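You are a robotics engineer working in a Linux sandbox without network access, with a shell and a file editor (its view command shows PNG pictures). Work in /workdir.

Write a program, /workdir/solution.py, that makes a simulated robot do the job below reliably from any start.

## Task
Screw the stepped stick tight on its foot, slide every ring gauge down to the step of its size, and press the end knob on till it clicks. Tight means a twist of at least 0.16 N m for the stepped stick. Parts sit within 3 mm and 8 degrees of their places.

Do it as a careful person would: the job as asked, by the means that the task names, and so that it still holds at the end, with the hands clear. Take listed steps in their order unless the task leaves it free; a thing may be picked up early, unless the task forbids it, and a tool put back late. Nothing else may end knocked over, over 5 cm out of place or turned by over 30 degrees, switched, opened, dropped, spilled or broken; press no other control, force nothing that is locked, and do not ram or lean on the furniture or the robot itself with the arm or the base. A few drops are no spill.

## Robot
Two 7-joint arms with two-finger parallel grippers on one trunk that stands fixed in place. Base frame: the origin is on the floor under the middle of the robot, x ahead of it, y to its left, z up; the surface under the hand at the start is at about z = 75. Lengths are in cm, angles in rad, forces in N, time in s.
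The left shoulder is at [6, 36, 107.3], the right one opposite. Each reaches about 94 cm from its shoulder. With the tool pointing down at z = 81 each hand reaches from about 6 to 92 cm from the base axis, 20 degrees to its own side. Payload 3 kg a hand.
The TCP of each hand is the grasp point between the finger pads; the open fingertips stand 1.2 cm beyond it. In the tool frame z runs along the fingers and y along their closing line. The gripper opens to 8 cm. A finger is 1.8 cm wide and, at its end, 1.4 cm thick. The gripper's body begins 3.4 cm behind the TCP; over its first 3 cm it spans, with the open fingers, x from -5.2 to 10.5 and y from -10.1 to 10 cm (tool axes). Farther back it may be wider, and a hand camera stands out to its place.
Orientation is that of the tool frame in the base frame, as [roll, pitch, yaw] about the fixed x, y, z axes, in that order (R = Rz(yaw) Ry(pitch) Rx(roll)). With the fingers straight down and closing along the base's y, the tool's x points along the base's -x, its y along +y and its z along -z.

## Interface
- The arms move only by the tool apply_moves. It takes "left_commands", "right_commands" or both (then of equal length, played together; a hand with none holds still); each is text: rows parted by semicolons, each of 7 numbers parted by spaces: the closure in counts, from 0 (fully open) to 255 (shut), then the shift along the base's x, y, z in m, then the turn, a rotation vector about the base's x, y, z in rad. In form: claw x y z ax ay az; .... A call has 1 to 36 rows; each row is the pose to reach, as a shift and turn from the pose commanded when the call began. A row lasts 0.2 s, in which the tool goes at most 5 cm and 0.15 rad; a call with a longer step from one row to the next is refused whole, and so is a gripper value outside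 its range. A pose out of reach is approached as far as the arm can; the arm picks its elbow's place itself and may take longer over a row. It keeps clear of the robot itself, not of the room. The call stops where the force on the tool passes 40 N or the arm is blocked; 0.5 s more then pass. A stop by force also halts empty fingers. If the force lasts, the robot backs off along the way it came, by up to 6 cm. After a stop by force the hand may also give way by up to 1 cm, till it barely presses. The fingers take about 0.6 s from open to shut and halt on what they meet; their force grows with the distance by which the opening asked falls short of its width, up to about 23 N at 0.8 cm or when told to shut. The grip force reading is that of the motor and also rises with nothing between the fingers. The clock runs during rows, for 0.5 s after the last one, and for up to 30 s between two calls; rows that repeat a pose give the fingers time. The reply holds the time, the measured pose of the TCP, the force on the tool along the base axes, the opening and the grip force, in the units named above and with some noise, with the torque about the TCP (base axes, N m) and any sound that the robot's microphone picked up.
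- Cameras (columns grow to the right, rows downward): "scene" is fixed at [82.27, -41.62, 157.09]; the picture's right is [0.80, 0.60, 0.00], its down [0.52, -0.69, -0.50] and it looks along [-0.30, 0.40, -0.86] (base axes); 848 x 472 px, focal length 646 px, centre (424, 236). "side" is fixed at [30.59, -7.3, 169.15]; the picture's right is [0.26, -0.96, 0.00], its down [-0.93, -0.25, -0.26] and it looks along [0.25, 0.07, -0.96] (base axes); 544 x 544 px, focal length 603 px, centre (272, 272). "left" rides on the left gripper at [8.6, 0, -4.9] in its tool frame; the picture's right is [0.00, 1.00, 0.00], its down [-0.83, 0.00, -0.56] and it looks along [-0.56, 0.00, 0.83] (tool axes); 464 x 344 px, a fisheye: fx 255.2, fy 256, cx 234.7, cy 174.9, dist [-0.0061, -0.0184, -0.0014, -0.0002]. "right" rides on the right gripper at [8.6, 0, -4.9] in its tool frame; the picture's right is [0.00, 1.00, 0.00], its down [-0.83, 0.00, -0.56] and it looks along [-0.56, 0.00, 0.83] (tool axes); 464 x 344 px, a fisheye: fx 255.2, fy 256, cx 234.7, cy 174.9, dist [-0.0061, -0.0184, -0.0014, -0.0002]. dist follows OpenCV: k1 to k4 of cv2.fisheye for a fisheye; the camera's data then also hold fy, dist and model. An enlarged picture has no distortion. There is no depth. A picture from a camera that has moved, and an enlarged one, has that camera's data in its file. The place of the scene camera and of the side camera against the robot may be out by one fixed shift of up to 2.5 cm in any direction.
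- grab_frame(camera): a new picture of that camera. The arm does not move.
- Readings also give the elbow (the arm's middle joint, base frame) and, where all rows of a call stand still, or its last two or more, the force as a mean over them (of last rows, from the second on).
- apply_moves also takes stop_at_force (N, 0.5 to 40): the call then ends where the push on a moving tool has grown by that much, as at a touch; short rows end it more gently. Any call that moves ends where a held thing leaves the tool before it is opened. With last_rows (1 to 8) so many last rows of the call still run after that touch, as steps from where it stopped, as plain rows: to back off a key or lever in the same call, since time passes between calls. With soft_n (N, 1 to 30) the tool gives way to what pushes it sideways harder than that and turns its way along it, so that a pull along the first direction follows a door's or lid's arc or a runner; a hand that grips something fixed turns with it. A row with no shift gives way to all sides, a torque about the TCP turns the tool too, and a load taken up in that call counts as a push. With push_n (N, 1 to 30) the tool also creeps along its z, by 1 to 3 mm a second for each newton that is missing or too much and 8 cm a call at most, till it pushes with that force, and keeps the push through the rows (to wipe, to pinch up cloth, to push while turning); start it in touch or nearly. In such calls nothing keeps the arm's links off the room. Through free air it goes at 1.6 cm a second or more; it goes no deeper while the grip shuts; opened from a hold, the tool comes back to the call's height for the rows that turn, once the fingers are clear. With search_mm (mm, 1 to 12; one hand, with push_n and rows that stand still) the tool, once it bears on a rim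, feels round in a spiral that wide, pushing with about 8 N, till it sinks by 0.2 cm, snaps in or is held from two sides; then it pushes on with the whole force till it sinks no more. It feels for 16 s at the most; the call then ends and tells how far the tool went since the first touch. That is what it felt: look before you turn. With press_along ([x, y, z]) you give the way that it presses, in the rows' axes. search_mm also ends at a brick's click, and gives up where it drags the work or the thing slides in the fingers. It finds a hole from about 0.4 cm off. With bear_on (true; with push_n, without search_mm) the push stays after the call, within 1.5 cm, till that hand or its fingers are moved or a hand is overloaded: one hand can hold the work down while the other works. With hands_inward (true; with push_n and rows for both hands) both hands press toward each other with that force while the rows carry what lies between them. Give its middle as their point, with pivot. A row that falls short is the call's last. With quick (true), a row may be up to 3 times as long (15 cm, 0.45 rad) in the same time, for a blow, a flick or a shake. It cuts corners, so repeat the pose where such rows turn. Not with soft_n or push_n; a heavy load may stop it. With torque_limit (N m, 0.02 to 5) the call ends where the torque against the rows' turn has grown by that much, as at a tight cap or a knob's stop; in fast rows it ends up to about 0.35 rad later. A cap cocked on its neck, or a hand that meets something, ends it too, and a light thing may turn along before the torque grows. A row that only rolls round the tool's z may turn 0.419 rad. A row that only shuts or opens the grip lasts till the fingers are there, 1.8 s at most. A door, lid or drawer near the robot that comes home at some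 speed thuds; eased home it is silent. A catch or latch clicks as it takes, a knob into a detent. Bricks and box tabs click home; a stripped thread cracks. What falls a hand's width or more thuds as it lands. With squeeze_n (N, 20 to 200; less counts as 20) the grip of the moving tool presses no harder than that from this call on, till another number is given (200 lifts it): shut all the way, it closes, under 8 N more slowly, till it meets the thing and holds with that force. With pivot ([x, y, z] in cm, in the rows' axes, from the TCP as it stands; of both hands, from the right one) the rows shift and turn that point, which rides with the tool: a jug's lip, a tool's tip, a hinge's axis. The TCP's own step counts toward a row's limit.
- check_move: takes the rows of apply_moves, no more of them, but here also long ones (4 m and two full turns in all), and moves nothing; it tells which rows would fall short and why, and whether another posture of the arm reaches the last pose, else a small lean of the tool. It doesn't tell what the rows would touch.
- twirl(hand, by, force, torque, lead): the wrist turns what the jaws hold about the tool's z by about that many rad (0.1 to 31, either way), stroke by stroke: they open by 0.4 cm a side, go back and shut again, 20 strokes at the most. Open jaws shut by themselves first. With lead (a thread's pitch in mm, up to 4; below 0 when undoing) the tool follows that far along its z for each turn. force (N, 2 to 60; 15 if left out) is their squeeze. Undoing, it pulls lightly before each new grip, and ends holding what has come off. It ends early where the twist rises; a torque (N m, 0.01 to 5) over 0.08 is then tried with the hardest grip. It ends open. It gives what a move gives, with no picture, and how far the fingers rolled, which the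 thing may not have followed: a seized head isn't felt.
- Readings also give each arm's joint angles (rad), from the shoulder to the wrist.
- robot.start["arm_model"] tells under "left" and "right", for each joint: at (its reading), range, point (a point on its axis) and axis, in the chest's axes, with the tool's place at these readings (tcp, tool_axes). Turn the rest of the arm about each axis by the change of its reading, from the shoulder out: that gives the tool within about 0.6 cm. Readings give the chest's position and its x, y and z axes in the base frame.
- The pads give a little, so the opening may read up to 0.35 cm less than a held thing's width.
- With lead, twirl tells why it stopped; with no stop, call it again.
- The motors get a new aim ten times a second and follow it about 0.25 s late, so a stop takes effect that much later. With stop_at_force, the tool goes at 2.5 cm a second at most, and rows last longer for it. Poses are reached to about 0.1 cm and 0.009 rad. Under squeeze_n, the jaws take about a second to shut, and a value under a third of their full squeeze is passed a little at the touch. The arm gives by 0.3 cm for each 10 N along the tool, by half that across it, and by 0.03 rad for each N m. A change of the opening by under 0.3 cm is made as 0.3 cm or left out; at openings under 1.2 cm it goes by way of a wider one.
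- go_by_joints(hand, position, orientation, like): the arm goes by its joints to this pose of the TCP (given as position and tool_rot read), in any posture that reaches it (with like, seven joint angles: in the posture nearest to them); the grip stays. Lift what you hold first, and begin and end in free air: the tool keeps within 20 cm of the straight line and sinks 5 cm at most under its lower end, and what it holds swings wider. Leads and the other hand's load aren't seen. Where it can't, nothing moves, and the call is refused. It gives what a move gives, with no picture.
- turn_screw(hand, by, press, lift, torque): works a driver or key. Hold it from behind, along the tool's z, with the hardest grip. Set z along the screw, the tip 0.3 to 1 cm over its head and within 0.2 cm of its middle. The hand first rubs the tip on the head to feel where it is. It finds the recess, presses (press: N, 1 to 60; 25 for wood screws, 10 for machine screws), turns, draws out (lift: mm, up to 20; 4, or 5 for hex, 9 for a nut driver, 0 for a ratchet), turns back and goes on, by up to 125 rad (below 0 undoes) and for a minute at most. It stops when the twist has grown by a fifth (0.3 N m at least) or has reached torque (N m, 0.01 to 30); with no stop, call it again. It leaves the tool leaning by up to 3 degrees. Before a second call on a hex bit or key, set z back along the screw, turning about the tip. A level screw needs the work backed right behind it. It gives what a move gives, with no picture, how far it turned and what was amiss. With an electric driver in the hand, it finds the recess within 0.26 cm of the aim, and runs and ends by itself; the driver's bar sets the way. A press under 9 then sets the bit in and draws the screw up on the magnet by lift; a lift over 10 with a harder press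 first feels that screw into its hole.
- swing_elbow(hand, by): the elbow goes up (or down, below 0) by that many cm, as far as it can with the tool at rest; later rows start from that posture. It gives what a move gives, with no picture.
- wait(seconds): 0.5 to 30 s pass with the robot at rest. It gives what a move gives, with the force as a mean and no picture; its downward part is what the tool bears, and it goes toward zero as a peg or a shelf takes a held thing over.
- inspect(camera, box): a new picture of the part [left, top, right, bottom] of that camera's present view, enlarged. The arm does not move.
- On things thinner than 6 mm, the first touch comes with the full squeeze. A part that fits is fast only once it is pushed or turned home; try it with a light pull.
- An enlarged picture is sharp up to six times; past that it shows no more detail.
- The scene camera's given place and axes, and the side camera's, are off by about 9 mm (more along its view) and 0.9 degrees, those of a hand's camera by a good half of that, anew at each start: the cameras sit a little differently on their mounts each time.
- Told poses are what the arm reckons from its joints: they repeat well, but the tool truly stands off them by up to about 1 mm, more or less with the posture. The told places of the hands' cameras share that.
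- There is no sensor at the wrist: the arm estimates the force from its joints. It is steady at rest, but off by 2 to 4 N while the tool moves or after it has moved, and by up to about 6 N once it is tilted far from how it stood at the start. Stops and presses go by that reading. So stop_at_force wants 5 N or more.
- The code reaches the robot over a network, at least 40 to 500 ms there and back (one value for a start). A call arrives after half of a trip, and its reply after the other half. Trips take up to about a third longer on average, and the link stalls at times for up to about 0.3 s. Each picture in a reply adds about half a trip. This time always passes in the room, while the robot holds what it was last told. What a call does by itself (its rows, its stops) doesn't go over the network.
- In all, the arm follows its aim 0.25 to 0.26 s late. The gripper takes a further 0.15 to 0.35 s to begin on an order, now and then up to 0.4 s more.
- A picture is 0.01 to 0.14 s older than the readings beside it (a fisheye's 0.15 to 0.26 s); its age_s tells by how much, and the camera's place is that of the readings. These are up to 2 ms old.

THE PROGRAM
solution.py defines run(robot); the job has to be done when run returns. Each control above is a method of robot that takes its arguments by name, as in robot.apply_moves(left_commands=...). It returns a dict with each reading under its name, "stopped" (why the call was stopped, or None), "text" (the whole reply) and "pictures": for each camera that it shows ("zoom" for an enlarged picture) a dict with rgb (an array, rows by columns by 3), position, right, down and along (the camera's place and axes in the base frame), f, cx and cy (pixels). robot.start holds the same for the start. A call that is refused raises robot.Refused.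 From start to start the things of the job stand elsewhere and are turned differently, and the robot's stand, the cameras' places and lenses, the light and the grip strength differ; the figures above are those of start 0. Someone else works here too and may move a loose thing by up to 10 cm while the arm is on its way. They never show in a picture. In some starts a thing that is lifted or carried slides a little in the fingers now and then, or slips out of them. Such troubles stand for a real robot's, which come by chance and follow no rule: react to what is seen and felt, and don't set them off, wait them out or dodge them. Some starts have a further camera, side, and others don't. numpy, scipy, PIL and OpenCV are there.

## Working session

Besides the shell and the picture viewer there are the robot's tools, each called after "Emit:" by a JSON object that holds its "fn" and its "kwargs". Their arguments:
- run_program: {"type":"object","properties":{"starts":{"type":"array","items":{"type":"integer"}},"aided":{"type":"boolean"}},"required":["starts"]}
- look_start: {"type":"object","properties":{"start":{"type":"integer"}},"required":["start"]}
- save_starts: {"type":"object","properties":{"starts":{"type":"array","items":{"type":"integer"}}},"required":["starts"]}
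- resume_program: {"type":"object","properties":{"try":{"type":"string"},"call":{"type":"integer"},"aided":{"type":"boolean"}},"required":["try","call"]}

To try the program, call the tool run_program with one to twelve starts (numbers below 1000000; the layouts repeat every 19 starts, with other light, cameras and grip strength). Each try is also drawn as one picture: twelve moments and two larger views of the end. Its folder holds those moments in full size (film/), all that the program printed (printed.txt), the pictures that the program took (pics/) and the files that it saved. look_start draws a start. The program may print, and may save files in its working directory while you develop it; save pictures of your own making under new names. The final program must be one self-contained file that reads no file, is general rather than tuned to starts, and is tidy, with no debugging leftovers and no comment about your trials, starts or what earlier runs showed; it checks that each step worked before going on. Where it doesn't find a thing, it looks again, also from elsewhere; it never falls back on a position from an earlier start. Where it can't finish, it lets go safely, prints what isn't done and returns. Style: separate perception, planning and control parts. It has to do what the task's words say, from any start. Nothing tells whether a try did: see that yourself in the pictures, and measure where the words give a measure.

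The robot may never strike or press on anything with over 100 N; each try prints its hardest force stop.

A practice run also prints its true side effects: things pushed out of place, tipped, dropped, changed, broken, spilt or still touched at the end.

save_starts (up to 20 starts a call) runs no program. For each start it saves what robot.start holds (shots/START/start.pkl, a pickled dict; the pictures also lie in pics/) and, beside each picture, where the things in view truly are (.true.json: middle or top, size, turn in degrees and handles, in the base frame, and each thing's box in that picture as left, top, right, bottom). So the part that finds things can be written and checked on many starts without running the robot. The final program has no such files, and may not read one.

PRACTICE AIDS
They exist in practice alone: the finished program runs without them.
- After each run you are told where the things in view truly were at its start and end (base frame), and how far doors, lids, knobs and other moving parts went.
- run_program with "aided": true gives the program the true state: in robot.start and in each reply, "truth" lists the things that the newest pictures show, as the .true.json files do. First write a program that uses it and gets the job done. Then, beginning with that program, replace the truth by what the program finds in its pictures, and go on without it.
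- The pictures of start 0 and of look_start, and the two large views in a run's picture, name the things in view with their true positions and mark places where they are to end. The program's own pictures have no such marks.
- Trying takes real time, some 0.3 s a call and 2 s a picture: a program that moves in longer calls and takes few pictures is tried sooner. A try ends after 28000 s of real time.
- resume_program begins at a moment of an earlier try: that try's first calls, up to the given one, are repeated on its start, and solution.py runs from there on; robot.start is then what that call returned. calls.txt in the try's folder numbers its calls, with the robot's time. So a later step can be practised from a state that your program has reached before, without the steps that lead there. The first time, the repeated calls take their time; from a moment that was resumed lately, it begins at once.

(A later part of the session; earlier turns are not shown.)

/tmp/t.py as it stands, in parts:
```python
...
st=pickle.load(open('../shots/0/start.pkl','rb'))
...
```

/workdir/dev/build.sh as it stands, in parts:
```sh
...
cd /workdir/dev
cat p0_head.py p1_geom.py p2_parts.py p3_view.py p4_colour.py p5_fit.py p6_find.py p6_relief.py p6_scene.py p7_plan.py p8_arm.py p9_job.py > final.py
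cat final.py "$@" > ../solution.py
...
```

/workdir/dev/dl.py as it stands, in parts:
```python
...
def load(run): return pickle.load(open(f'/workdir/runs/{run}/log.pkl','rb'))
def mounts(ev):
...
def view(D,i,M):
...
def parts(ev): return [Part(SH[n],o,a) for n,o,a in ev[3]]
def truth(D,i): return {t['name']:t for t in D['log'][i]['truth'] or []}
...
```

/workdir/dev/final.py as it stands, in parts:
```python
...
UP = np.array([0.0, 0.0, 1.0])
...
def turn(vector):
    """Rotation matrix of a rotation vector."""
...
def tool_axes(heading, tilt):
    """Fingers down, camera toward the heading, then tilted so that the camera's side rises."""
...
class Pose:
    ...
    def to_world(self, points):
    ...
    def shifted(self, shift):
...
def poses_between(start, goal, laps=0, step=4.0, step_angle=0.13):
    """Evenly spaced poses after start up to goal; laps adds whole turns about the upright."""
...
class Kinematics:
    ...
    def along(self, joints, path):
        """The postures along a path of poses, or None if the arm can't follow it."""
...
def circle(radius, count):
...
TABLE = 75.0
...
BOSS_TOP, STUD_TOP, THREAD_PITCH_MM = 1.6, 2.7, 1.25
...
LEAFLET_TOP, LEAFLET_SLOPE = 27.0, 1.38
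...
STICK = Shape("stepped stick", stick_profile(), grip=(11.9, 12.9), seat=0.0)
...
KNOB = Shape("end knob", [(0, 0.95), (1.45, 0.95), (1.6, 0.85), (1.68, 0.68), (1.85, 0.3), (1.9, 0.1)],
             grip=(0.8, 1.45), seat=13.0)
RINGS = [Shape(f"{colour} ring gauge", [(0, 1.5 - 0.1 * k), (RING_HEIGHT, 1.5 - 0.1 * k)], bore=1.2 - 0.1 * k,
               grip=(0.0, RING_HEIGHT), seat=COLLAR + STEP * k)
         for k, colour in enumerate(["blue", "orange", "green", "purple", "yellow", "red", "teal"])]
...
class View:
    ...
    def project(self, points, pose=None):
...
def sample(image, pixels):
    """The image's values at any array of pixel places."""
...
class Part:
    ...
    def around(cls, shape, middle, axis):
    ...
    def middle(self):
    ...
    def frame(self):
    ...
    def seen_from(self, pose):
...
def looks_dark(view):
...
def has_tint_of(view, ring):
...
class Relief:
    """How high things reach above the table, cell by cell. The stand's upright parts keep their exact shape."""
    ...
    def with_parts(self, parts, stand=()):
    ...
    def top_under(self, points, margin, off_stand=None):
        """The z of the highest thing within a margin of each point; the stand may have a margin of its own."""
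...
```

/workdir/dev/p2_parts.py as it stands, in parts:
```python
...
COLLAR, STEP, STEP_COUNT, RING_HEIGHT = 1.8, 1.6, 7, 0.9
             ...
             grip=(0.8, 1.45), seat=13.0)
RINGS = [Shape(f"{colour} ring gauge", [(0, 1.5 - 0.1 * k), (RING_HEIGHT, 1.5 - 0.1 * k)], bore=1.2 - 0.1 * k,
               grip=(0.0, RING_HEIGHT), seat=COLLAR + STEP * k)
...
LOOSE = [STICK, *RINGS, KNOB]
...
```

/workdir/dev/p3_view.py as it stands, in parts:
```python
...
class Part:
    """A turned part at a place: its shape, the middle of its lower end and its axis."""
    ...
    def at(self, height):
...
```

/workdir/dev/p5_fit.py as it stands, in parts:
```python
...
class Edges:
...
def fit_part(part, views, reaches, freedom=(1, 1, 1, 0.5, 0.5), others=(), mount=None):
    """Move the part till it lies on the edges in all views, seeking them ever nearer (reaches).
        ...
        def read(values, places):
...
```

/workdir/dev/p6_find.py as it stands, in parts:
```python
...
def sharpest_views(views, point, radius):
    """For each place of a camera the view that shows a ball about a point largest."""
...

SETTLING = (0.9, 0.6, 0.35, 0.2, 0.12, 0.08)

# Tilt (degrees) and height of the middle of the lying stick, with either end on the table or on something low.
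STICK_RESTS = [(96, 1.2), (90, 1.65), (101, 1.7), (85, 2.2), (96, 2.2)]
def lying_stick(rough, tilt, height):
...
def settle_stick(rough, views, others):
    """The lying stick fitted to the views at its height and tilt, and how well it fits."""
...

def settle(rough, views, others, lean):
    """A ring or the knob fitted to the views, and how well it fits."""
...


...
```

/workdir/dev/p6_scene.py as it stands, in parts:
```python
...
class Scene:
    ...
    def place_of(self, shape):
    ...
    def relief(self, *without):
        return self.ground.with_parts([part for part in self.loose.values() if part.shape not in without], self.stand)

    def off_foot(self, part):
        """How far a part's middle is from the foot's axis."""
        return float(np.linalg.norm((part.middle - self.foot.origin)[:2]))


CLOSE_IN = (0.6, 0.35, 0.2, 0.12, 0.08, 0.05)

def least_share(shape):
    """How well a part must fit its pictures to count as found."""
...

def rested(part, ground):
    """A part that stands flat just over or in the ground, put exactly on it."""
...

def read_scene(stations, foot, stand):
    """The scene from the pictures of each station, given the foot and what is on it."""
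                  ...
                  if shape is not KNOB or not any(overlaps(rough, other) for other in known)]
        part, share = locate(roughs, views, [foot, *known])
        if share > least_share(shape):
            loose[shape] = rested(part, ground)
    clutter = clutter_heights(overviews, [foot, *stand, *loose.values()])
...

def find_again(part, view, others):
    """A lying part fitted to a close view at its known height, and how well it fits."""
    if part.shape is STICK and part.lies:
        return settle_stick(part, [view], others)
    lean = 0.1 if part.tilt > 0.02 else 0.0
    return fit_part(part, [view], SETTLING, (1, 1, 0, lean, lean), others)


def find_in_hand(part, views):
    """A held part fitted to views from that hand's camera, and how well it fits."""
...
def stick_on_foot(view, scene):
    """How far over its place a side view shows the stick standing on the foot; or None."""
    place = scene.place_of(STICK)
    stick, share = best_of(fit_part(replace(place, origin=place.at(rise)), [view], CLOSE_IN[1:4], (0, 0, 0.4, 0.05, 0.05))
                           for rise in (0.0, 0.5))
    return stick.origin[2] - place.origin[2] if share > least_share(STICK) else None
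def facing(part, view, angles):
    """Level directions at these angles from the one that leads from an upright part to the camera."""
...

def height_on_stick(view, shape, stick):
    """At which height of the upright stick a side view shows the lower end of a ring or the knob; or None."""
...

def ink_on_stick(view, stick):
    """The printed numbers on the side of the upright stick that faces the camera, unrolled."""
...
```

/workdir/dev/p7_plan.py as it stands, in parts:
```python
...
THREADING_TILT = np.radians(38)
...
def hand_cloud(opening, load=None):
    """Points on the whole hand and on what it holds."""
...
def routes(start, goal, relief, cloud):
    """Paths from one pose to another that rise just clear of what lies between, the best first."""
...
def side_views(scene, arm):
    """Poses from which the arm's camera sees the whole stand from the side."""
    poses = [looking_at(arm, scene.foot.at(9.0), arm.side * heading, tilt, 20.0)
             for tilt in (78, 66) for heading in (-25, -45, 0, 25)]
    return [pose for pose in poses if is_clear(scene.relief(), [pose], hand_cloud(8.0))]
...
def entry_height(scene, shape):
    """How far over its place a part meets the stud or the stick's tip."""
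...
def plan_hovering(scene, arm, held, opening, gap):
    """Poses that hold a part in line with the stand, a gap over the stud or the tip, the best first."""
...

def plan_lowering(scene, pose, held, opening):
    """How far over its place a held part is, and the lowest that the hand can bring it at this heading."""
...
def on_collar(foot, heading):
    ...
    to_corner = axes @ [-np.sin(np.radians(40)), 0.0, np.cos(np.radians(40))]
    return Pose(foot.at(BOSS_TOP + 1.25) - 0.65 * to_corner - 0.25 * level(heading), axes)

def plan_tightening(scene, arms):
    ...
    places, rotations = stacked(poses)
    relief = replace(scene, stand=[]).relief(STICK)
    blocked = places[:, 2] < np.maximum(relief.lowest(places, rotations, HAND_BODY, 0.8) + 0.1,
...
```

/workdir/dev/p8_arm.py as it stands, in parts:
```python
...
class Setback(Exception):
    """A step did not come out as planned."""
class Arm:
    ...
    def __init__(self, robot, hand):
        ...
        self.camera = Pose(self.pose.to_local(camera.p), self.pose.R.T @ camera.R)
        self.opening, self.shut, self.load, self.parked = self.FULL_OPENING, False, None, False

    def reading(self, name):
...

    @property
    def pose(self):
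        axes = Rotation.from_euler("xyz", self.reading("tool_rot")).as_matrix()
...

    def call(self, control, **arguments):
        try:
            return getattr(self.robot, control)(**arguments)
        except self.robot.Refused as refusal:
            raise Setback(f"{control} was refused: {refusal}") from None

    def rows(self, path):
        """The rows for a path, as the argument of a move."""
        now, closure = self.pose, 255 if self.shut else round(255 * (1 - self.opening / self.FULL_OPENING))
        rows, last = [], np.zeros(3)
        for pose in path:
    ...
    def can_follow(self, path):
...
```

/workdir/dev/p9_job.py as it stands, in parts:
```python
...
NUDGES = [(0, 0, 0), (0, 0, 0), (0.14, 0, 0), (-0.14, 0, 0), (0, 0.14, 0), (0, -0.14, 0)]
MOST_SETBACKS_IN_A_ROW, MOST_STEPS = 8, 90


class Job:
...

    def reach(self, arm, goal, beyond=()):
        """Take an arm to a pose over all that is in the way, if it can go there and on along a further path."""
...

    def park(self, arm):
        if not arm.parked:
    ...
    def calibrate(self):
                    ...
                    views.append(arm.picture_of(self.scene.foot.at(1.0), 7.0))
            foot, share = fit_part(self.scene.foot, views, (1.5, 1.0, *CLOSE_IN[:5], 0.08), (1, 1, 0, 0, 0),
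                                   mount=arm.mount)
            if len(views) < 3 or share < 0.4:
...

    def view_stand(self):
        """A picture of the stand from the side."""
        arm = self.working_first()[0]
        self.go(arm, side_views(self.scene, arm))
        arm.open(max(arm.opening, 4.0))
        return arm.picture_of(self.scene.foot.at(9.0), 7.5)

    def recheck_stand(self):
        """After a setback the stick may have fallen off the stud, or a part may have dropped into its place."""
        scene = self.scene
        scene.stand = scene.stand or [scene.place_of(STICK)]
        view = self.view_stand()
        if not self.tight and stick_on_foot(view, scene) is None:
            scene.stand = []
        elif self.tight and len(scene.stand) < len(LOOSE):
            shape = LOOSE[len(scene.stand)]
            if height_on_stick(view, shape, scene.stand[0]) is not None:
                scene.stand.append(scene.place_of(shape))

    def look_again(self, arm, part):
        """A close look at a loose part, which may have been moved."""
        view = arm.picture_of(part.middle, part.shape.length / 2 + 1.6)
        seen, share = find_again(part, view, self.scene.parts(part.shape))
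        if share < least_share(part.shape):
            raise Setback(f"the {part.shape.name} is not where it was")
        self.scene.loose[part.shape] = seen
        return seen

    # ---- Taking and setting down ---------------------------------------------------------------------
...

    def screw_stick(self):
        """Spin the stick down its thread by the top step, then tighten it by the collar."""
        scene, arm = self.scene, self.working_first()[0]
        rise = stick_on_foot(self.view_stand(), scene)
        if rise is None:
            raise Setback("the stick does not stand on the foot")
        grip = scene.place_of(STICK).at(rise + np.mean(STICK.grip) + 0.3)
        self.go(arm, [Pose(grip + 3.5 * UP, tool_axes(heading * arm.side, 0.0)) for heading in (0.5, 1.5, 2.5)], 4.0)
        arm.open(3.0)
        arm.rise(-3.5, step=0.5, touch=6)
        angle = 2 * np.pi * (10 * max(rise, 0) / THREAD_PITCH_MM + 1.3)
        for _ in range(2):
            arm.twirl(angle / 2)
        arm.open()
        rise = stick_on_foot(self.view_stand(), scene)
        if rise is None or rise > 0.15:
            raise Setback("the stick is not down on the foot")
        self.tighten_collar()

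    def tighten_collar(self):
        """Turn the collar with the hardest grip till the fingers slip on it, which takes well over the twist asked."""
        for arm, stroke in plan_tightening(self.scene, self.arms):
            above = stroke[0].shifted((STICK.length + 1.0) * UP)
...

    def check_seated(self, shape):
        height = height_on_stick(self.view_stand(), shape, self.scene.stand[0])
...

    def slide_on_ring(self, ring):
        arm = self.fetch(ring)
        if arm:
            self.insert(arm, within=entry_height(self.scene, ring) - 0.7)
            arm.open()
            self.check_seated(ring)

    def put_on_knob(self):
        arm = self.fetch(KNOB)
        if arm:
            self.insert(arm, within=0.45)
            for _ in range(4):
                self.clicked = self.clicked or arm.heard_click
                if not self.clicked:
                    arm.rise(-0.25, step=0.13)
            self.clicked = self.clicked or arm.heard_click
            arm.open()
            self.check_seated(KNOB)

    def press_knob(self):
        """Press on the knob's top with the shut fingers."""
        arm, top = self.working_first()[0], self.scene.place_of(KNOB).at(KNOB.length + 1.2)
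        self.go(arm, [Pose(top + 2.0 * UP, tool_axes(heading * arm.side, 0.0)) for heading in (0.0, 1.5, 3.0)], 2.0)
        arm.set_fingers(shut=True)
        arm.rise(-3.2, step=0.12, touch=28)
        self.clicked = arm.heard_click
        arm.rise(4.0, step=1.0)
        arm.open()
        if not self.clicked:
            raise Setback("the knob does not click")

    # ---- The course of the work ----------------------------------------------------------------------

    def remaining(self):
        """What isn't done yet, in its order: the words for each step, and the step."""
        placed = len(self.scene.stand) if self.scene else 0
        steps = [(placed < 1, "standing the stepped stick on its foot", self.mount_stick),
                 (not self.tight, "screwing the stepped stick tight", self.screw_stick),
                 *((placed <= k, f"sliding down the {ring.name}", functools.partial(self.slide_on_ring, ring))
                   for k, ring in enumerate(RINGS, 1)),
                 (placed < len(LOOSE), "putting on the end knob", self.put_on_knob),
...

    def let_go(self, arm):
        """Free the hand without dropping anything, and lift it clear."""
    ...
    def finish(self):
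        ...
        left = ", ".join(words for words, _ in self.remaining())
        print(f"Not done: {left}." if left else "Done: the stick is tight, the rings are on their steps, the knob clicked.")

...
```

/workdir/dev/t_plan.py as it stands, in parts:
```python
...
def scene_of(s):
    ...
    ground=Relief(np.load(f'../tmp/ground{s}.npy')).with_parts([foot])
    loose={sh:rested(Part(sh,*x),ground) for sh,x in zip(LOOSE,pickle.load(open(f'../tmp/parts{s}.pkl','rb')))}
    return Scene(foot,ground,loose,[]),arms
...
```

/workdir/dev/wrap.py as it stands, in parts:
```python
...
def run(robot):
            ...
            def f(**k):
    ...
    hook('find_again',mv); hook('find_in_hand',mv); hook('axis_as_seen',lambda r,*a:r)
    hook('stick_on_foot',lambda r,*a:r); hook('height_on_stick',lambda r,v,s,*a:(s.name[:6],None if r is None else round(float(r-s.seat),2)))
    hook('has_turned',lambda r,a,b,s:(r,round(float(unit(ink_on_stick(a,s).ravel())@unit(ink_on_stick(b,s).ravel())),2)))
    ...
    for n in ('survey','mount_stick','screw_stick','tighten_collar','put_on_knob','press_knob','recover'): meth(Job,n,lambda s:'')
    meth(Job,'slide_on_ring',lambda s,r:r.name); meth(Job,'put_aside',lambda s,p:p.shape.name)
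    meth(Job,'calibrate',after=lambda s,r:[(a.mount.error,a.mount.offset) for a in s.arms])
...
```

```bash
cd /workdir/dev; cp -r /workdir/dev /workdir/tmp/dev_ctx4 2>/dev/null; python3 - <<'E'
import re
def sub(fn,a,b):
    s=open(fn).read(); assert s.count(a)==1,(fn,a,s.count(a)); open(fn,'w').write(s.replace(a,b))
sub('p2_parts.py','[(0, 1.5 - 0.1 * k), (RING_HEIGHT, 1.5 - 0.1 * k)]','[(0, 1.47 - 0.1 * k), (RING_HEIGHT, 1.47 - 0.1 * k)]')
E
cat > t_seat.py <<'E'
from dl import *
ims=[]
for run in sys.argv[1:]:
  D=load(run)
  for ev in D['ev']:
    if ev[0]=='height_on_stick':
        v=view(D,ev[1]-1,mounts(ev)); st=parts(ev)[0]; T=truth(D,ev[1]-1); line='p%d '%(ev[1]-1)
        for sh in LOOSE[1:]:
            t=T.get(sh.name); on=t is not None and np.linalg.norm(np.array(t['centre'][:2])-st.origin[:2])<0.5
            h=height_on_stick(v,sh,st)
            if h is None: line+=' %s%s'%(sh.name[:3],'!!MISS' if on else '-'); continue
            p,s=fit_part(Part(sh,st.at(h),UP),[v],CLOSE_IN[1:5],(0.05,0.05,0.4,0,0),[st])
            line+=' %s%s %.2f>%.2f(%.2f)'%(sh.name[:3],'' if on else '!!FALSE',h-sh.seat,p.origin[2]-st.origin[2]-sh.seat,s)
        print(line)
E
python3 t_seat.py 023_start19 | head -14
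```

```text
p99  blu -0.27>-0.11(0.71) ora- gre- pur- yel- red- tea- end-
p102  blu -0.17>-0.05(0.45) ora 0.23>-0.01(0.66) gre- pur- yel- red- tea- end-
p105  blu -0.22>-0.10(0.46) ora 0.18>-0.07(0.51) gre 0.18>-0.02(0.64) pur- yel- red- tea- end-
p106  blu -0.22>-0.10(0.47) ora 0.18>-0.08(0.54) gre 0.18>0.00(0.64) pur- yel- red- tea- end-
p107  blu -0.22>-0.12(0.46) ora 0.18>-0.05(0.47) gre 0.18>-0.02(0.65) pur- yel- red- tea- end-
p108  blu -0.22>-0.09(0.47) ora 0.18>-0.07(0.52) gre 0.18>0.01(0.63) pur- yel- red- tea- end-
p141  blu -0.22>-0.11(0.48) ora 0.13>-0.09(0.43) gre 0.13>0.02(0.58) pur 0.13>-0.06(0.70) yel- red- tea- end-
p144  blu -0.32>-0.16(0.51) ora 0.08>-0.13(0.46) gre 0.13>-0.01(0.51) pur 0.08>-0.11(0.58) yel 0.03>-0.10(0.77) red- tea- end-
p147  blu -0.27>-0.16(0.49) ora 0.08>-0.13(0.44) gre 0.13>-0.02(0.52) pur 0.08>-0.10(0.59) yel 0.03>-0.11(0.64) red 0.08>-0.10(0.70) tea- end-
p150  blu -0.27>-0.14(0.47) ora 0.13>-0.10(0.45) gre 0.13>0.00(0.49) pur 0.08>-0.07(0.56) yel 0.03>-0.09(0.68) red 0.08>-0.08(0.64) tea -0.02>-0.07(0.49) end-
p152  blu -0.17>-0.06(0.42) ora 0.23>-0.06(0.48) gre 0.18>0.05(0.48) pur 0.13>0.06(0.40) yel 0.13>-0.01(0.77) red 0.13>-0.08(0.59) tea 0.08>-0.03(0.75) end!!FALSE 1.58>1.65(0.09)
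```

```bash
cd /workdir/dev; cat > ed.py <<'E'
def sub(fn,a,b):
    s=open(fn).read(); assert s.count(a)==1,(fn,a,s.count(a)); open(fn,'w').write(s.replace(a,b))
def between(fn,a,b,new):
    "replace from the start of a up to the start of b (None: end)"
    s=open(fn).read(); assert s.count(a)==1,(fn,a,s.count(a)); i=s.index(a); j=len(s) if b is None else s.index(b,i+1)
    open(fn,'w').write(s[:i]+new+s[j:])
E
python3 - <<'E'
from ed import *
between('p6_find.py','def settle(rough, views, others, lean):',None,'''def settle(rough, views, others, freedom):
    """A ring or the knob fitted to the views, and how well it fits."""
    part, share = fit_part(rough, views, SETTLING, freedom, others)
    if part.shape is KNOB and share:
        body = part.middle + 0.5 * np.vstack([np.eye(3), -np.eye(3)])
        share *= np.mean([sample(looks_dark(view), view.project(body)) for view in views])
    return part, share


def flat_on(ground, part):
    """A part stood upright on what lies under it."""
    top = np.median(ground.top_under(part.middle + circle(0.8 * part.shape.radius, 12), 0.0))
    return Part(part.shape, np.append(part.middle[:2], top), UP)


def out_of_table(part):
    """A part lifted so far that none of it lies under the table's top."""
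    depth = TABLE - part.frame.to_world(part.shape.sparse_surface)[:, 2].min()
    return replace(part, origin=part.origin + max(depth, 0.0) * UP)


def other_ways_to_lie(rough):
    """How else a ring or the knob may lie about a rough place."""
    leans = [(0, 1), (90, 8)] if rough.shape is KNOB else [(0, 1), (30, 6), (60, 6), (88, 4)]
    return [Part.around(rough.shape, rough.middle + 0.2 * UP, turn(np.radians(lean) * way) @ UP)
            for lean, count in leans for way in circle(1.0, count)]


def best_of(fits):
    return max(fits, key=lambda fit: fit[1], default=(None, 0.0))


def fit_near(rough, views, ground, others):
    """How a part lies near a rough place, and how well that fits the views."""
    views = sharpest_views(views, rough.middle, rough.shape.length / 2 + 1.0)
    if not views:
        return rough, 0.0
    if rough.shape is STICK and rough.lies:
        return best_of(settle_stick(lying_stick(rough, *rest), views, others) for rest in STICK_RESTS)
    flat = rough
    for _ in range(2):
        flat, share = settle(flat_on(ground, flat), views, others, LEVEL)
    if share > 0.75 or rough.shape is STICK:
        return flat, share
    other, better = best_of(settle(way, views, others, (1, 1, 1, 0.5, 0.5)) for way in other_ways_to_lie(rough))
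    differs = other.tilt > 0.2 or other.middle[2] > flat.middle[2] + 0.5
    return (out_of_table(other), better) if differs and better > share + 0.08 else (flat, share)


def locate(roughs, views, ground, others):
    """The place near any of the rough ones where a part fits the views best, and how well it fits."""
    return best_of(fit_near(rough, views, ground, others) for k, rough in enumerate(roughs)
                   if all(np.linalg.norm(rough.origin - earlier.origin) > 0.6 for earlier in roughs[:k]))
''')
sub('p6_find.py','SETTLING = (0.9, 0.6, 0.35, 0.2, 0.12, 0.08)\n','SETTLING = (0.9, 0.6, 0.35, 0.2, 0.12, 0.08)\nLEVEL = (1, 1, 0, 0, 0)\n')
between('p6_scene.py','def rested(part, ground):','def read_scene','')
sub('p6_scene.py','''locate(roughs, views, [foot, *known])
        if share > least_share(shape):
            loose[shape] = rested(part, ground)''','''locate(roughs, views, ground, [foot, *known])
        if share > least_share(shape):
            loose[shape] = part''')
sub('p6_scene.py','''        return self.ground.with_parts([part for part in self.loose.values() if part.shape not in without], self.stand)
''','''        return self.ground.with_parts([part for part in self.loose.values() if part.shape not in without],
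                                      [part for part in self.stand if part.shape not in without])

    def over_seat(self, shape):
        """How far over its place a part is on the stand; infinite if it is not there."""
        return min((part.origin[2] - self.place_of(shape).origin[2] for part in self.stand if part.shape is shape),
                   default=np.inf)
''')
between('p6_scene.py','def find_again','def find_in_hand','''def find_again(part, view, others):
    """A loose part fitted to a close view, and how well it fits."""
    if part.shape is STICK and part.lies:
        return settle_stick(part, [view], others)
    part, share = settle(part, [view], others, (1, 1, 0.1, 0.1, 0.1) if part.tilt else LEVEL)
    return out_of_table(part), share


''')
between('p6_scene.py','def height_on_stick','def ink_on_stick','''def find_on_stick(view, shape, stick):
    """A ring or the knob fitted to a side view of the upright stick that it may be on, and how well it fits."""
    heights = np.arange(shape.seat - 0.8, STICK.length + 1.0, 0.05)
    skin = stick.at(heights[:, None, None]) + shape.radius * facing(stick, view, np.linspace(-0.9, 0.9, 13))
    like = looks_dark(view) if shape is KNOB else has_tint_of(view, shape)
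    lower_edge = np.concatenate([np.full(6, -0.5 / 6), np.full(14, 1 / 14)])
    score = np.correlate(sample(like, view.project(skin)).mean(axis=1), lower_edge)
    rough, lean = Part(shape, stick.at(heights[score.argmax() + 6]), UP), 0.1 if shape.bore else 0.0
    if score.max() < 0.3:
        return rough, 0.0
    return fit_part(rough, [view], CLOSE_IN[1:5], (0.05, 0.05, 0.4, lean, lean), [stick])


''')
sub('p6_scene.py','''    stick, share = best_of(fit_part(replace(place, origin=place.at(rise)), [view], CLOSE_IN[1:4], (0, 0, 0.4, 0.05, 0.05))
                           for rise in (0.0, 0.5))''','''    stick, share = best_of(fit_part(rough, [view], CLOSE_IN[1:4], (0, 0, 0.4, 0.05, 0.05))
                           for rough in (place, replace(place, origin=place.at(0.5))))''')
sub('p7_plan.py','for tilt in (78, 66) for heading in (-25, -45, 0, 25)]','for tilt in (-20, -8) for heading in (100, 140, 180, 60)]')
sub('p7_plan.py','foot.at(BOSS_TOP + 1.25)','foot.at(BOSS_TOP + 1.4)')
sub('p7_plan.py','relief = replace(scene, stand=[]).relief(STICK)','relief = scene.relief(STICK)')
sub('p7_plan.py','''def plan_lowering(''','''def threading_hold(ring):
    """How a ring sits in the hand that threads it."""
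    return Part(ring, np.zeros(3), UP).seen_from(Pose((RING_HEIGHT / 2 + 0.3) * UP, tool_axes(0.0, THREADING_TILT)))


def plan_lowering(''')
# control
between('p8_arm.py','    @property\n    def heard_click','    def rows(','''    def call(self, control, **arguments):
        try:
            reply = getattr(self.robot, control)(**arguments)
        except self.robot.Refused as refusal:
            raise Setback(f"{control} was refused: {refusal}") from None
        self.heard_click |= any(line.startswith("heard") and ("snap" in line or "click" in line)
                                for line in reply["text"].splitlines())
        return reply

''')
sub('p8_arm.py','''        self.opening, self.shut, self.load, self.parked = self.FULL_OPENING, False, None, False
''','''        self.opening, self.load = self.FULL_OPENING, None
        self.shut = self.parked = self.heard_click = False
''')
# job
between('p9_job.py','    def reach(','    def park(','''    def reach(self, arm, goal, beyond=(), choosy=True):
        """Take an arm to a pose over all that is in the way, if it can go there and on along a further path.

        When choosy, only ways that keep off the ends of its joints are put to the robot's own check."""
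        unknown = np.full(Relief.grid.shape, LEAFLET_TOP + 6, np.float32)
        relief = self.scene.relief() if self.scene else Relief(unknown)
        for path in routes(arm.pose, goal, relief, hand_cloud(round(arm.width, 1), arm.load)):
            if choosy and arm.kinematics.along(arm.joints, [*path, *beyond]) is None:
                continue
            if goal is not arm.parking:
                for other in self.arms:
                    if other is not arm:
                        self.park(other)
            if arm.can_follow([*path, *beyond]):
                arm.follow(path)
                return True
        return False

    def go(self, arm, goals, then_down=0.0):
        """Take an arm to the first of these poses that it can reach and go down from."""
        if not any(self.reach(arm, goal, poses_between(goal, goal.shifted(-then_down * UP)), choosy)
                   for choosy in (True, False) for goal in goals):
            raise Setback(f"the {arm.hand} arm finds no way")

''')
sub('p9_job.py','''(1.5, 1.0, *CLOSE_IN[:5], 0.08), (1, 1, 0, 0, 0),
                                   mount=arm.mount)''','''(1.5, 1.0, *CLOSE_IN[:5], 0.08), LEVEL, mount=arm.mount)''')
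between('p9_job.py','    def view_stand(','    def look_again(','''    def view_stand(self):
        """A picture of the stand from the side; after each setback from another side."""
        arm = self.working_first()[0]
        poses = side_views(self.scene, arm)
        self.go(arm, poses[self.setbacks:] + poses[:self.setbacks])
        arm.open(max(arm.opening, 4.0))
        return arm.picture_of(self.scene.foot.at(9.0), 7.5)

    def look_on_stick(self, shape):
        """See whether a ring or the knob is on the stick, and how high."""
        scene = self.scene
        part, share = find_on_stick(self.view_stand(), shape, scene.stand[0])
        scene.stand = [other for other in scene.stand if other.shape is not shape]
        if share > 0.25:
            scene.stand.append(replace(scene.place_of(shape), origin=scene.foot.at(part.origin[2] - TABLE)))
        return share > 0.25

    def recheck_stand(self):
        """After a setback the stick may have fallen off the stud, or a part may have dropped onto the stick."""
        scene = self.scene
        if self.tight:
            self.look_on_stick(next((ring for ring in RINGS if scene.over_seat(ring) > SEATED), KNOB))
            return
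        scene.stand = [scene.place_of(STICK)]
        if stick_on_foot(self.view_stand(), scene) is None:
            scene.stand = []

''')
sub('p9_job.py','MOST_SETBACKS_IN_A_ROW, MOST_STEPS = 8, 90\n','SEATED = 0.25\nMOST_SETBACKS_IN_A_ROW, MOST_STEPS = 8, 90\n')
between('p9_job.py','    def screw_stick(','    def tighten_collar(','''    def screw_stick(self):
        """Spin the stick down its thread by the top step, then tighten it by the collar."""
        for attempt in range(3):
            rise = stick_on_foot(self.view_stand(), self.scene)
            if rise is None:
                raise Setback("the stick does not stand on the foot")
            if rise < 0.17:
                return self.tighten_collar()
            if attempt < 2:
                self.spin_down(rise)
        raise Setback("the stick does not go down its thread")

    def spin_down(self, rise):
        arm, grip = self.working_first()[0], self.scene.place_of(STICK).at(rise + np.mean(STICK.grip) + 0.3)
        self.go(arm, [Pose(grip + 3.5 * UP, tool_axes(heading * arm.side, 0.0)) for heading in (1.5, 0.5, 2.5)], 4.0)
        arm.open(3.0)
        arm.rise(-3.5, step=0.5, touch=6)
        for _ in range(2):
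            arm.twirl(np.pi * (10 * rise / THREAD_PITCH_MM + 1.3))
        arm.open()

''')
between('p9_job.py','    def check_seated(','    def let_go(','''    def slide_on_ring(self, ring):
        if self.scene.over_seat(ring) < np.inf:
            return self.lead_down(ring)
        arm = self.fetch(ring)
        if arm:
            self.insert(arm, within=entry_height(self.scene, ring) - 0.7)
            arm.open()
            if not self.look_on_stick(ring):
                raise Setback(f"the {ring.name} is not on the stick")

    def lead_down(self, ring):
        """Take hold of a ring that hangs above its step, which squares it, and push it down."""
        scene, arm, held, opening = self.scene, self.working_first()[0], threading_hold(ring), 2 * ring.radius + 1.2
        self.go(arm, plan_hovering(scene, arm, held, opening, 1.8), then_down=entry_height(scene, ring) + 1.8)
        arm.open(opening)
        over, lowest = plan_lowering(scene, arm.pose, held, opening)
        hold = max(scene.over_seat(ring), lowest)
        arm.rise(hold - over, step=0.5, touch=8)
        arm.set_fingers(shut=True)
        arm.rise(max(lowest, 0.08) - hold, step=0.2, touch=12)
        arm.open()
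        self.look_on_stick(ring)
        if scene.over_seat(ring) > SEATED:
            raise Setback(f"the {ring.name} does not go down to its step")

    def put_on_knob(self):
        arm = self.fetch(KNOB)
        if not arm:
            return
        arm.heard_click = False
        try:
            self.insert(arm, within=0.45)
            for _ in range(4):
                if not arm.heard_click:
                    arm.rise(-0.25, step=0.13)
            arm.open()
        finally:
            self.clicked = arm.heard_click
        if not self.look_on_stick(KNOB):
            raise Setback("the knob is not on the stick")

    def press_knob(self):
        """Press on the knob's top with the shut fingers."""
        arm, top = self.working_first()[0], self.scene.place_of(KNOB).at(KNOB.length + 1.2)
        self.go(arm, [Pose(top + 2.0 * UP, tool_axes(heading * arm.side, 0.0)) for heading in (1.5, 0.0, 3.0)], 2.0)
        arm.heard_click = False
        arm.set_fingers(shut=True)
        arm.rise(-3.2, step=0.12, touch=28)
        arm.rise(4.0, step=1.0)
        self.look_on_stick(KNOB)
        self.clicked = arm.heard_click or self.scene.over_seat(KNOB) < 0.1
        if not self.clicked:
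            raise Setback("the knob does not click")

    # ---- The course of the work ----------------------------------------------------------------------

    def remaining(self):
        """What isn't done yet, in its order: the words for each step, and the step."""
        over = {shape: self.scene.over_seat(shape) if self.scene else np.inf for shape in LOOSE}
        steps = [(over[STICK] == np.inf, "standing the stepped stick on its foot", self.mount_stick),
                 (not self.tight, "screwing the stepped stick tight", self.screw_stick),
                 *((over[ring] > SEATED, f"sliding down the {ring.name}", functools.partial(self.slide_on_ring, ring))
                   for ring in RINGS),
                 (over[KNOB] == np.inf, "putting on the end knob", self.put_on_knob),
                 (not self.clicked, "pressing the end knob till it clicks", self.press_knob)]
        return [(words, step) for left, words, step in steps if left]

''')
sub('p9_job.py','''        print(f"Not done: {left}." if left else "Done: the stick is tight, the rings are on their steps, the knob clicked.")''','''        print(f"Not done: {left}." if left else "Done: the stick is tight, and the rings and the knob are on.")''')
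sub('wrap.py',"""hook('height_on_stick',lambda r,v,s,*a:(s.name[:6],None if r is None else round(float(r-s.seat),2)))""","""hook('find_on_stick',lambda r,v,s,st:'%s %.2f over %.2f%s'%(s.name[:6],r[1],r[0].origin[2]-st.origin[2]-s.seat,err(r[0])))""")
sub('wrap.py',"meth(Job,'slide_on_ring',lambda s,r:r.name);","meth(Job,'slide_on_ring',lambda s,r:r.name); meth(Job,'lead_down',lambda s,r:r.name);")
E
./build.sh wrap.py; awk 'length>120' final.py; cat t_p2.py t_loc.py
```

```text
2066 final.py
from t_plan import *
np.set_printoptions(precision=2,suppress=True,linewidth=200)
for s in (2,3,5,7,10,14,15,19):
    sc,arms=scene_of(s); p=sc.loose[STICK]; rel=sc.relief(STICK)
    G=plan_grasps(sc,arms,p)
    print(s,'tilt',np.degrees(p.tilt).round(),'grip',p.at(12.4),len(G),[(d(g),can_be_erected(sc,g)) for g in G[:3]])
    c=unit(np.cross(p.axis,UP)); R=np.array([np.cross(c,-UP),c,-UP]).T
    print('   ',[(rel.lowest(p.at(12.4)[None],R[None],finger_points(1.13+pl,1.13),m)).round(2) for pl,m in((1.2,.4),(.7,.2),(.7,0))],rel.lowest(p.at(12.4)[None],R[None],HAND_BODY,.6))
sc,arms=scene_of(10); sc=replace(sc,loose={},stand=[sc.place_of(STICK)])
for tilt in (0,12,24,33,35,36,37,38,39,40):
  for sh in (-0.35,0,0.35):
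    out=[]
    for ring in RINGS[:5]:
        R=tool_axes(0.,np.radians(tilt)); part=Part(ring,np.array([45.,0,75]),UP); pl=part.middle+sh*level(0)
        zf=sc.relief().lowest(pl[None],R[None],finger_points(4.2,3),.4)[0]+.1; zb=sc.relief().lowest(pl[None],R[None],HAND_BODY,1.)[0]+.1
        pl[2]=max(zf,zb); held=as_held(part,Pose(pl,R)); ov=on_pads(held.at(np.linspace(0,.9,46)[:,None])).mean()
        out.append(seating(sc,held,2*ring.radius+1.2,np.zeros(1))[2][0])
    if sh==0 or tilt>30: print(tilt,sh,'zf %.2f zb %.2f ov %.2f'%(zf,zb,ov),np.array(out))
import os; os.environ['OMP_NUM_THREADS']=os.environ['OPENBLAS_NUM_THREADS']='1'
from ds import *
from multiprocessing import Pool
cv2.setNumThreads(1)
def crops(views,p,tag):
    out=[]
    for v in sharpest_views(views,p.middle,p.shape.length/2+1):
        u=v.project(p.middle); r=(p.shape.length/2+2)*v.scale_at(p.middle)
        out.append((draw(v,p)[max(0,int(u[1]-r)):int(u[1]+r),max(0,int(u[0]-r)):int(u[0]+r)],tag))
    return out
def one(s):
    ims=[]
    D,M,V,T,F=calibrated(s); t=time.time(); O=overviews(V); foot=Part(FOOT,F,UP)
    views=[v for h in V for k in V[h] if k!='cal' for v in V[h][k]]
    line=f'{s:2d} '; found=[]
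    for sh in eval(sys.argv[1]):
        G=[g for o in O for g in guess(o,sh,foot)]; tr=T[sh.name]
        near=[np.linalg.norm(g.middle-tr['centre'])<3+4*(sh is STICK) for g in G]
        p,share=locate([g for g,n in zip(G,near) if n],views,found+[foot])
        q,fs=locate([g for g,n in zip(G,near) if not n],views,found+[foot])
        if p is None: line+='| NONE '; continue
        found.append(p); d=p.middle-tr['centre']; tl=np.degrees(p.tilt); tt=tr['tilt']
        if sh.bore: tl=min(tl,180-tl); tt=min(tt,180-tt)
        bad=np.abs(d).max()>0.25 or abs(tl-tt)>5 or share<(0.35 if sh is STICK else 0.6)
        if bad or fs>.2 or not sh.bore or tl or tt: line+=f'|{sh.name[:3]} {share:.2f} {np.linalg.norm(d[:2]):.2f} {d[2]:+.2f}'+(f' {tl:.0f}/{tt}' if tt or tl else '')+('!!' if bad else '')+(f' F{fs:.2f}' if fs>.1 else '')
        if bad: ims+=crops(views,p,f'{s} {sh.name[:5]} {share:.2f}')
        if fs>0.4: ims+=crops(views,q,f'{s} FALSE {fs:.2f} {q.middle.round(0)}')
    return line+' %.1fs'%(time.time()-t),ims
if __name__=='__main__':
    ims=[]
    for line,i in Pool(2).imap(one,[int(a) for a in sys.argv[2:]] or sorted(RUNS)): print(line); ims+=i
    if ims: sheet(ims[:24],cols=6,size=280)
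```

```bash
cd /workdir/dev; sed -i 's/views,found+\[foot\])/views,ground,found+[foot])/; s/^    line=f.{s:2d} .; found=\[\]/    ground=Relief(board_heights(O)).with_parts([foot]); line=f"{s:2d} "; found=[]/' t_loc.py; sed -i 's/rested(Part(sh,\*x),ground)/(lambda p: flat_on(ground,p) if p.tilt<0.02 else p)(Part(sh,*x))/' t_plan.py; time python3 t_loc.py LOOSE
```

```text
 1 |ste 0.56 0.02 -0.07 96/96|blu 0.61 0.06 -0.15 0/6!!|end 0.98 0.04 +0.05 F0.73 10.1s
 2 |ste 0.53 0.04 +0.00 96/96|yel 0.62 0.07 +0.05 F0.25|end 0.82 0.04 +0.05 F0.17 12.6s
 3 |ste 0.57 0.03 -0.02 101/101 F0.19|blu 0.93 0.01 -0.02 21/21|end 0.96 0.08 +0.05 F0.21 9.1s
 4 |ste 0.48 0.06 +0.00 96/96|end 0.78 0.12 +0.05 F0.41 10.4s
 5 |ste 0.44 0.27 -0.05 90/90|pur 0.90 0.02 +0.04 32/32|end 0.78 0.04 +0.05 F0.25 9.2s
 6 |ste 0.56 0.12 +0.05 90/91 F0.19|red 0.50 0.05 +0.17 86/90!!|end 0.86 0.09 +0.05 F0.25 10.4s
 7 |ste 0.63 0.07 -0.05 90/89|pur 0.87 0.02 -0.05 36/37|end 0.95 0.07 +0.05 F0.19 9.9s
 8 |ste 0.49 0.13 +0.00 96/96|end 0.78 0.06 +0.05 F0.43 8.9s
 9 |ste 0.37 0.09 -0.07 101/101 F0.10|red 0.58 0.03 -0.15 0/11!!|end 1.00 0.06 +0.05 F0.47 9.5s
10 |ste 0.65 0.05 +0.00 96/96|gre 0.91 0.06 +0.03 30/31|tea 0.85 0.04 +0.05 F0.25|end 0.95 0.03 +0.05 F0.35 9.2s
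11 |ste 0.52 0.10 +0.02 101/101 F0.20|red 0.80 0.04 +0.04 37/37|end 0.76 0.04 +0.10 96/98 F0.20 10.9s
13 |ste 0.50 0.05 -0.00 96/96|end 0.91 0.05 +0.05 F0.41 8.3s
14 |ste 0.58 0.03 -0.05 90/90 F0.11|yel 0.51 0.06 +0.06 88/90!! F0.17|end 0.96 0.09 +0.05 F0.39 10.4s
15 |ste 0.58 0.05 -0.00 96/96|ora 0.72 0.05 -0.04 42/42|yel 0.97 0.02 +0.03 37/37|end 0.89 0.00 +0.05 F0.23 11.1s
18 |ste 0.63 0.02 +0.09 85/85|end 0.55 0.10 -0.15 0/10!! F0.30 10.7s
19 |ste 0.48 0.06 +0.05 90/91|red 0.85 0.07 +0.02 45/46|end 0.83 0.07 +0.05 F0.26 10.3s
real	1m24.919s
user	2m41.130s
sys	0m4.879s
```

```bash
cd /workdir/dev; ls ../tmp/*.png | head; cat sheet.py
```

```text
../tmp/a.png
../tmp/b.png
../tmp/m0.png
../tmp/m12.png
../tmp/m18.png
../tmp/m6.png
../tmp/sheet.png
import pickle,sys,cv2,numpy as np
def sheet(ims,out='../tmp/a.png',cols=4,size=464):
    o=[]
    for im,t in ims:
        im=np.ascontiguousarray(im); s=size/max(im.shape[:2]); im=cv2.resize(im,None,fx=s,fy=s,interpolation=cv2.INTER_AREA if s<1 else cv2.INTER_CUBIC)
        c=np.zeros((size,size,3),np.uint8); c[:im.shape[0],:im.shape[1]]=im[:size,:size]
        cv2.putText(c,t,(4,16),0,0.5,(0,255,255),1); o.append(c)
    while len(o)%cols: o.append(o[0]*0)
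    cv2.imwrite(out,np.vstack([np.hstack(o[i:i+cols]) for i in range(0,len(o),cols)]))
if __name__=='__main__':
    L=pickle.load(open(sys.argv[1]+'/log.pkl','rb')); L=L['log'] if isinstance(L,dict) else L
    idx=eval(sys.argv[2]) if len(sys.argv)>2 else range(len(L))
    sheet([(L[i]['rgb'][:,:,::-1],f"{i} {L[i]['cam']} {L[i]['tag']} f{L[i]['f']:.0f}") for i in idx if i<len(L)],cols=int(sys.argv[3]) if len(sys.argv)>3 else 4,size=int(sys.argv[4]) if len(sys.argv)>4 else 464)
```

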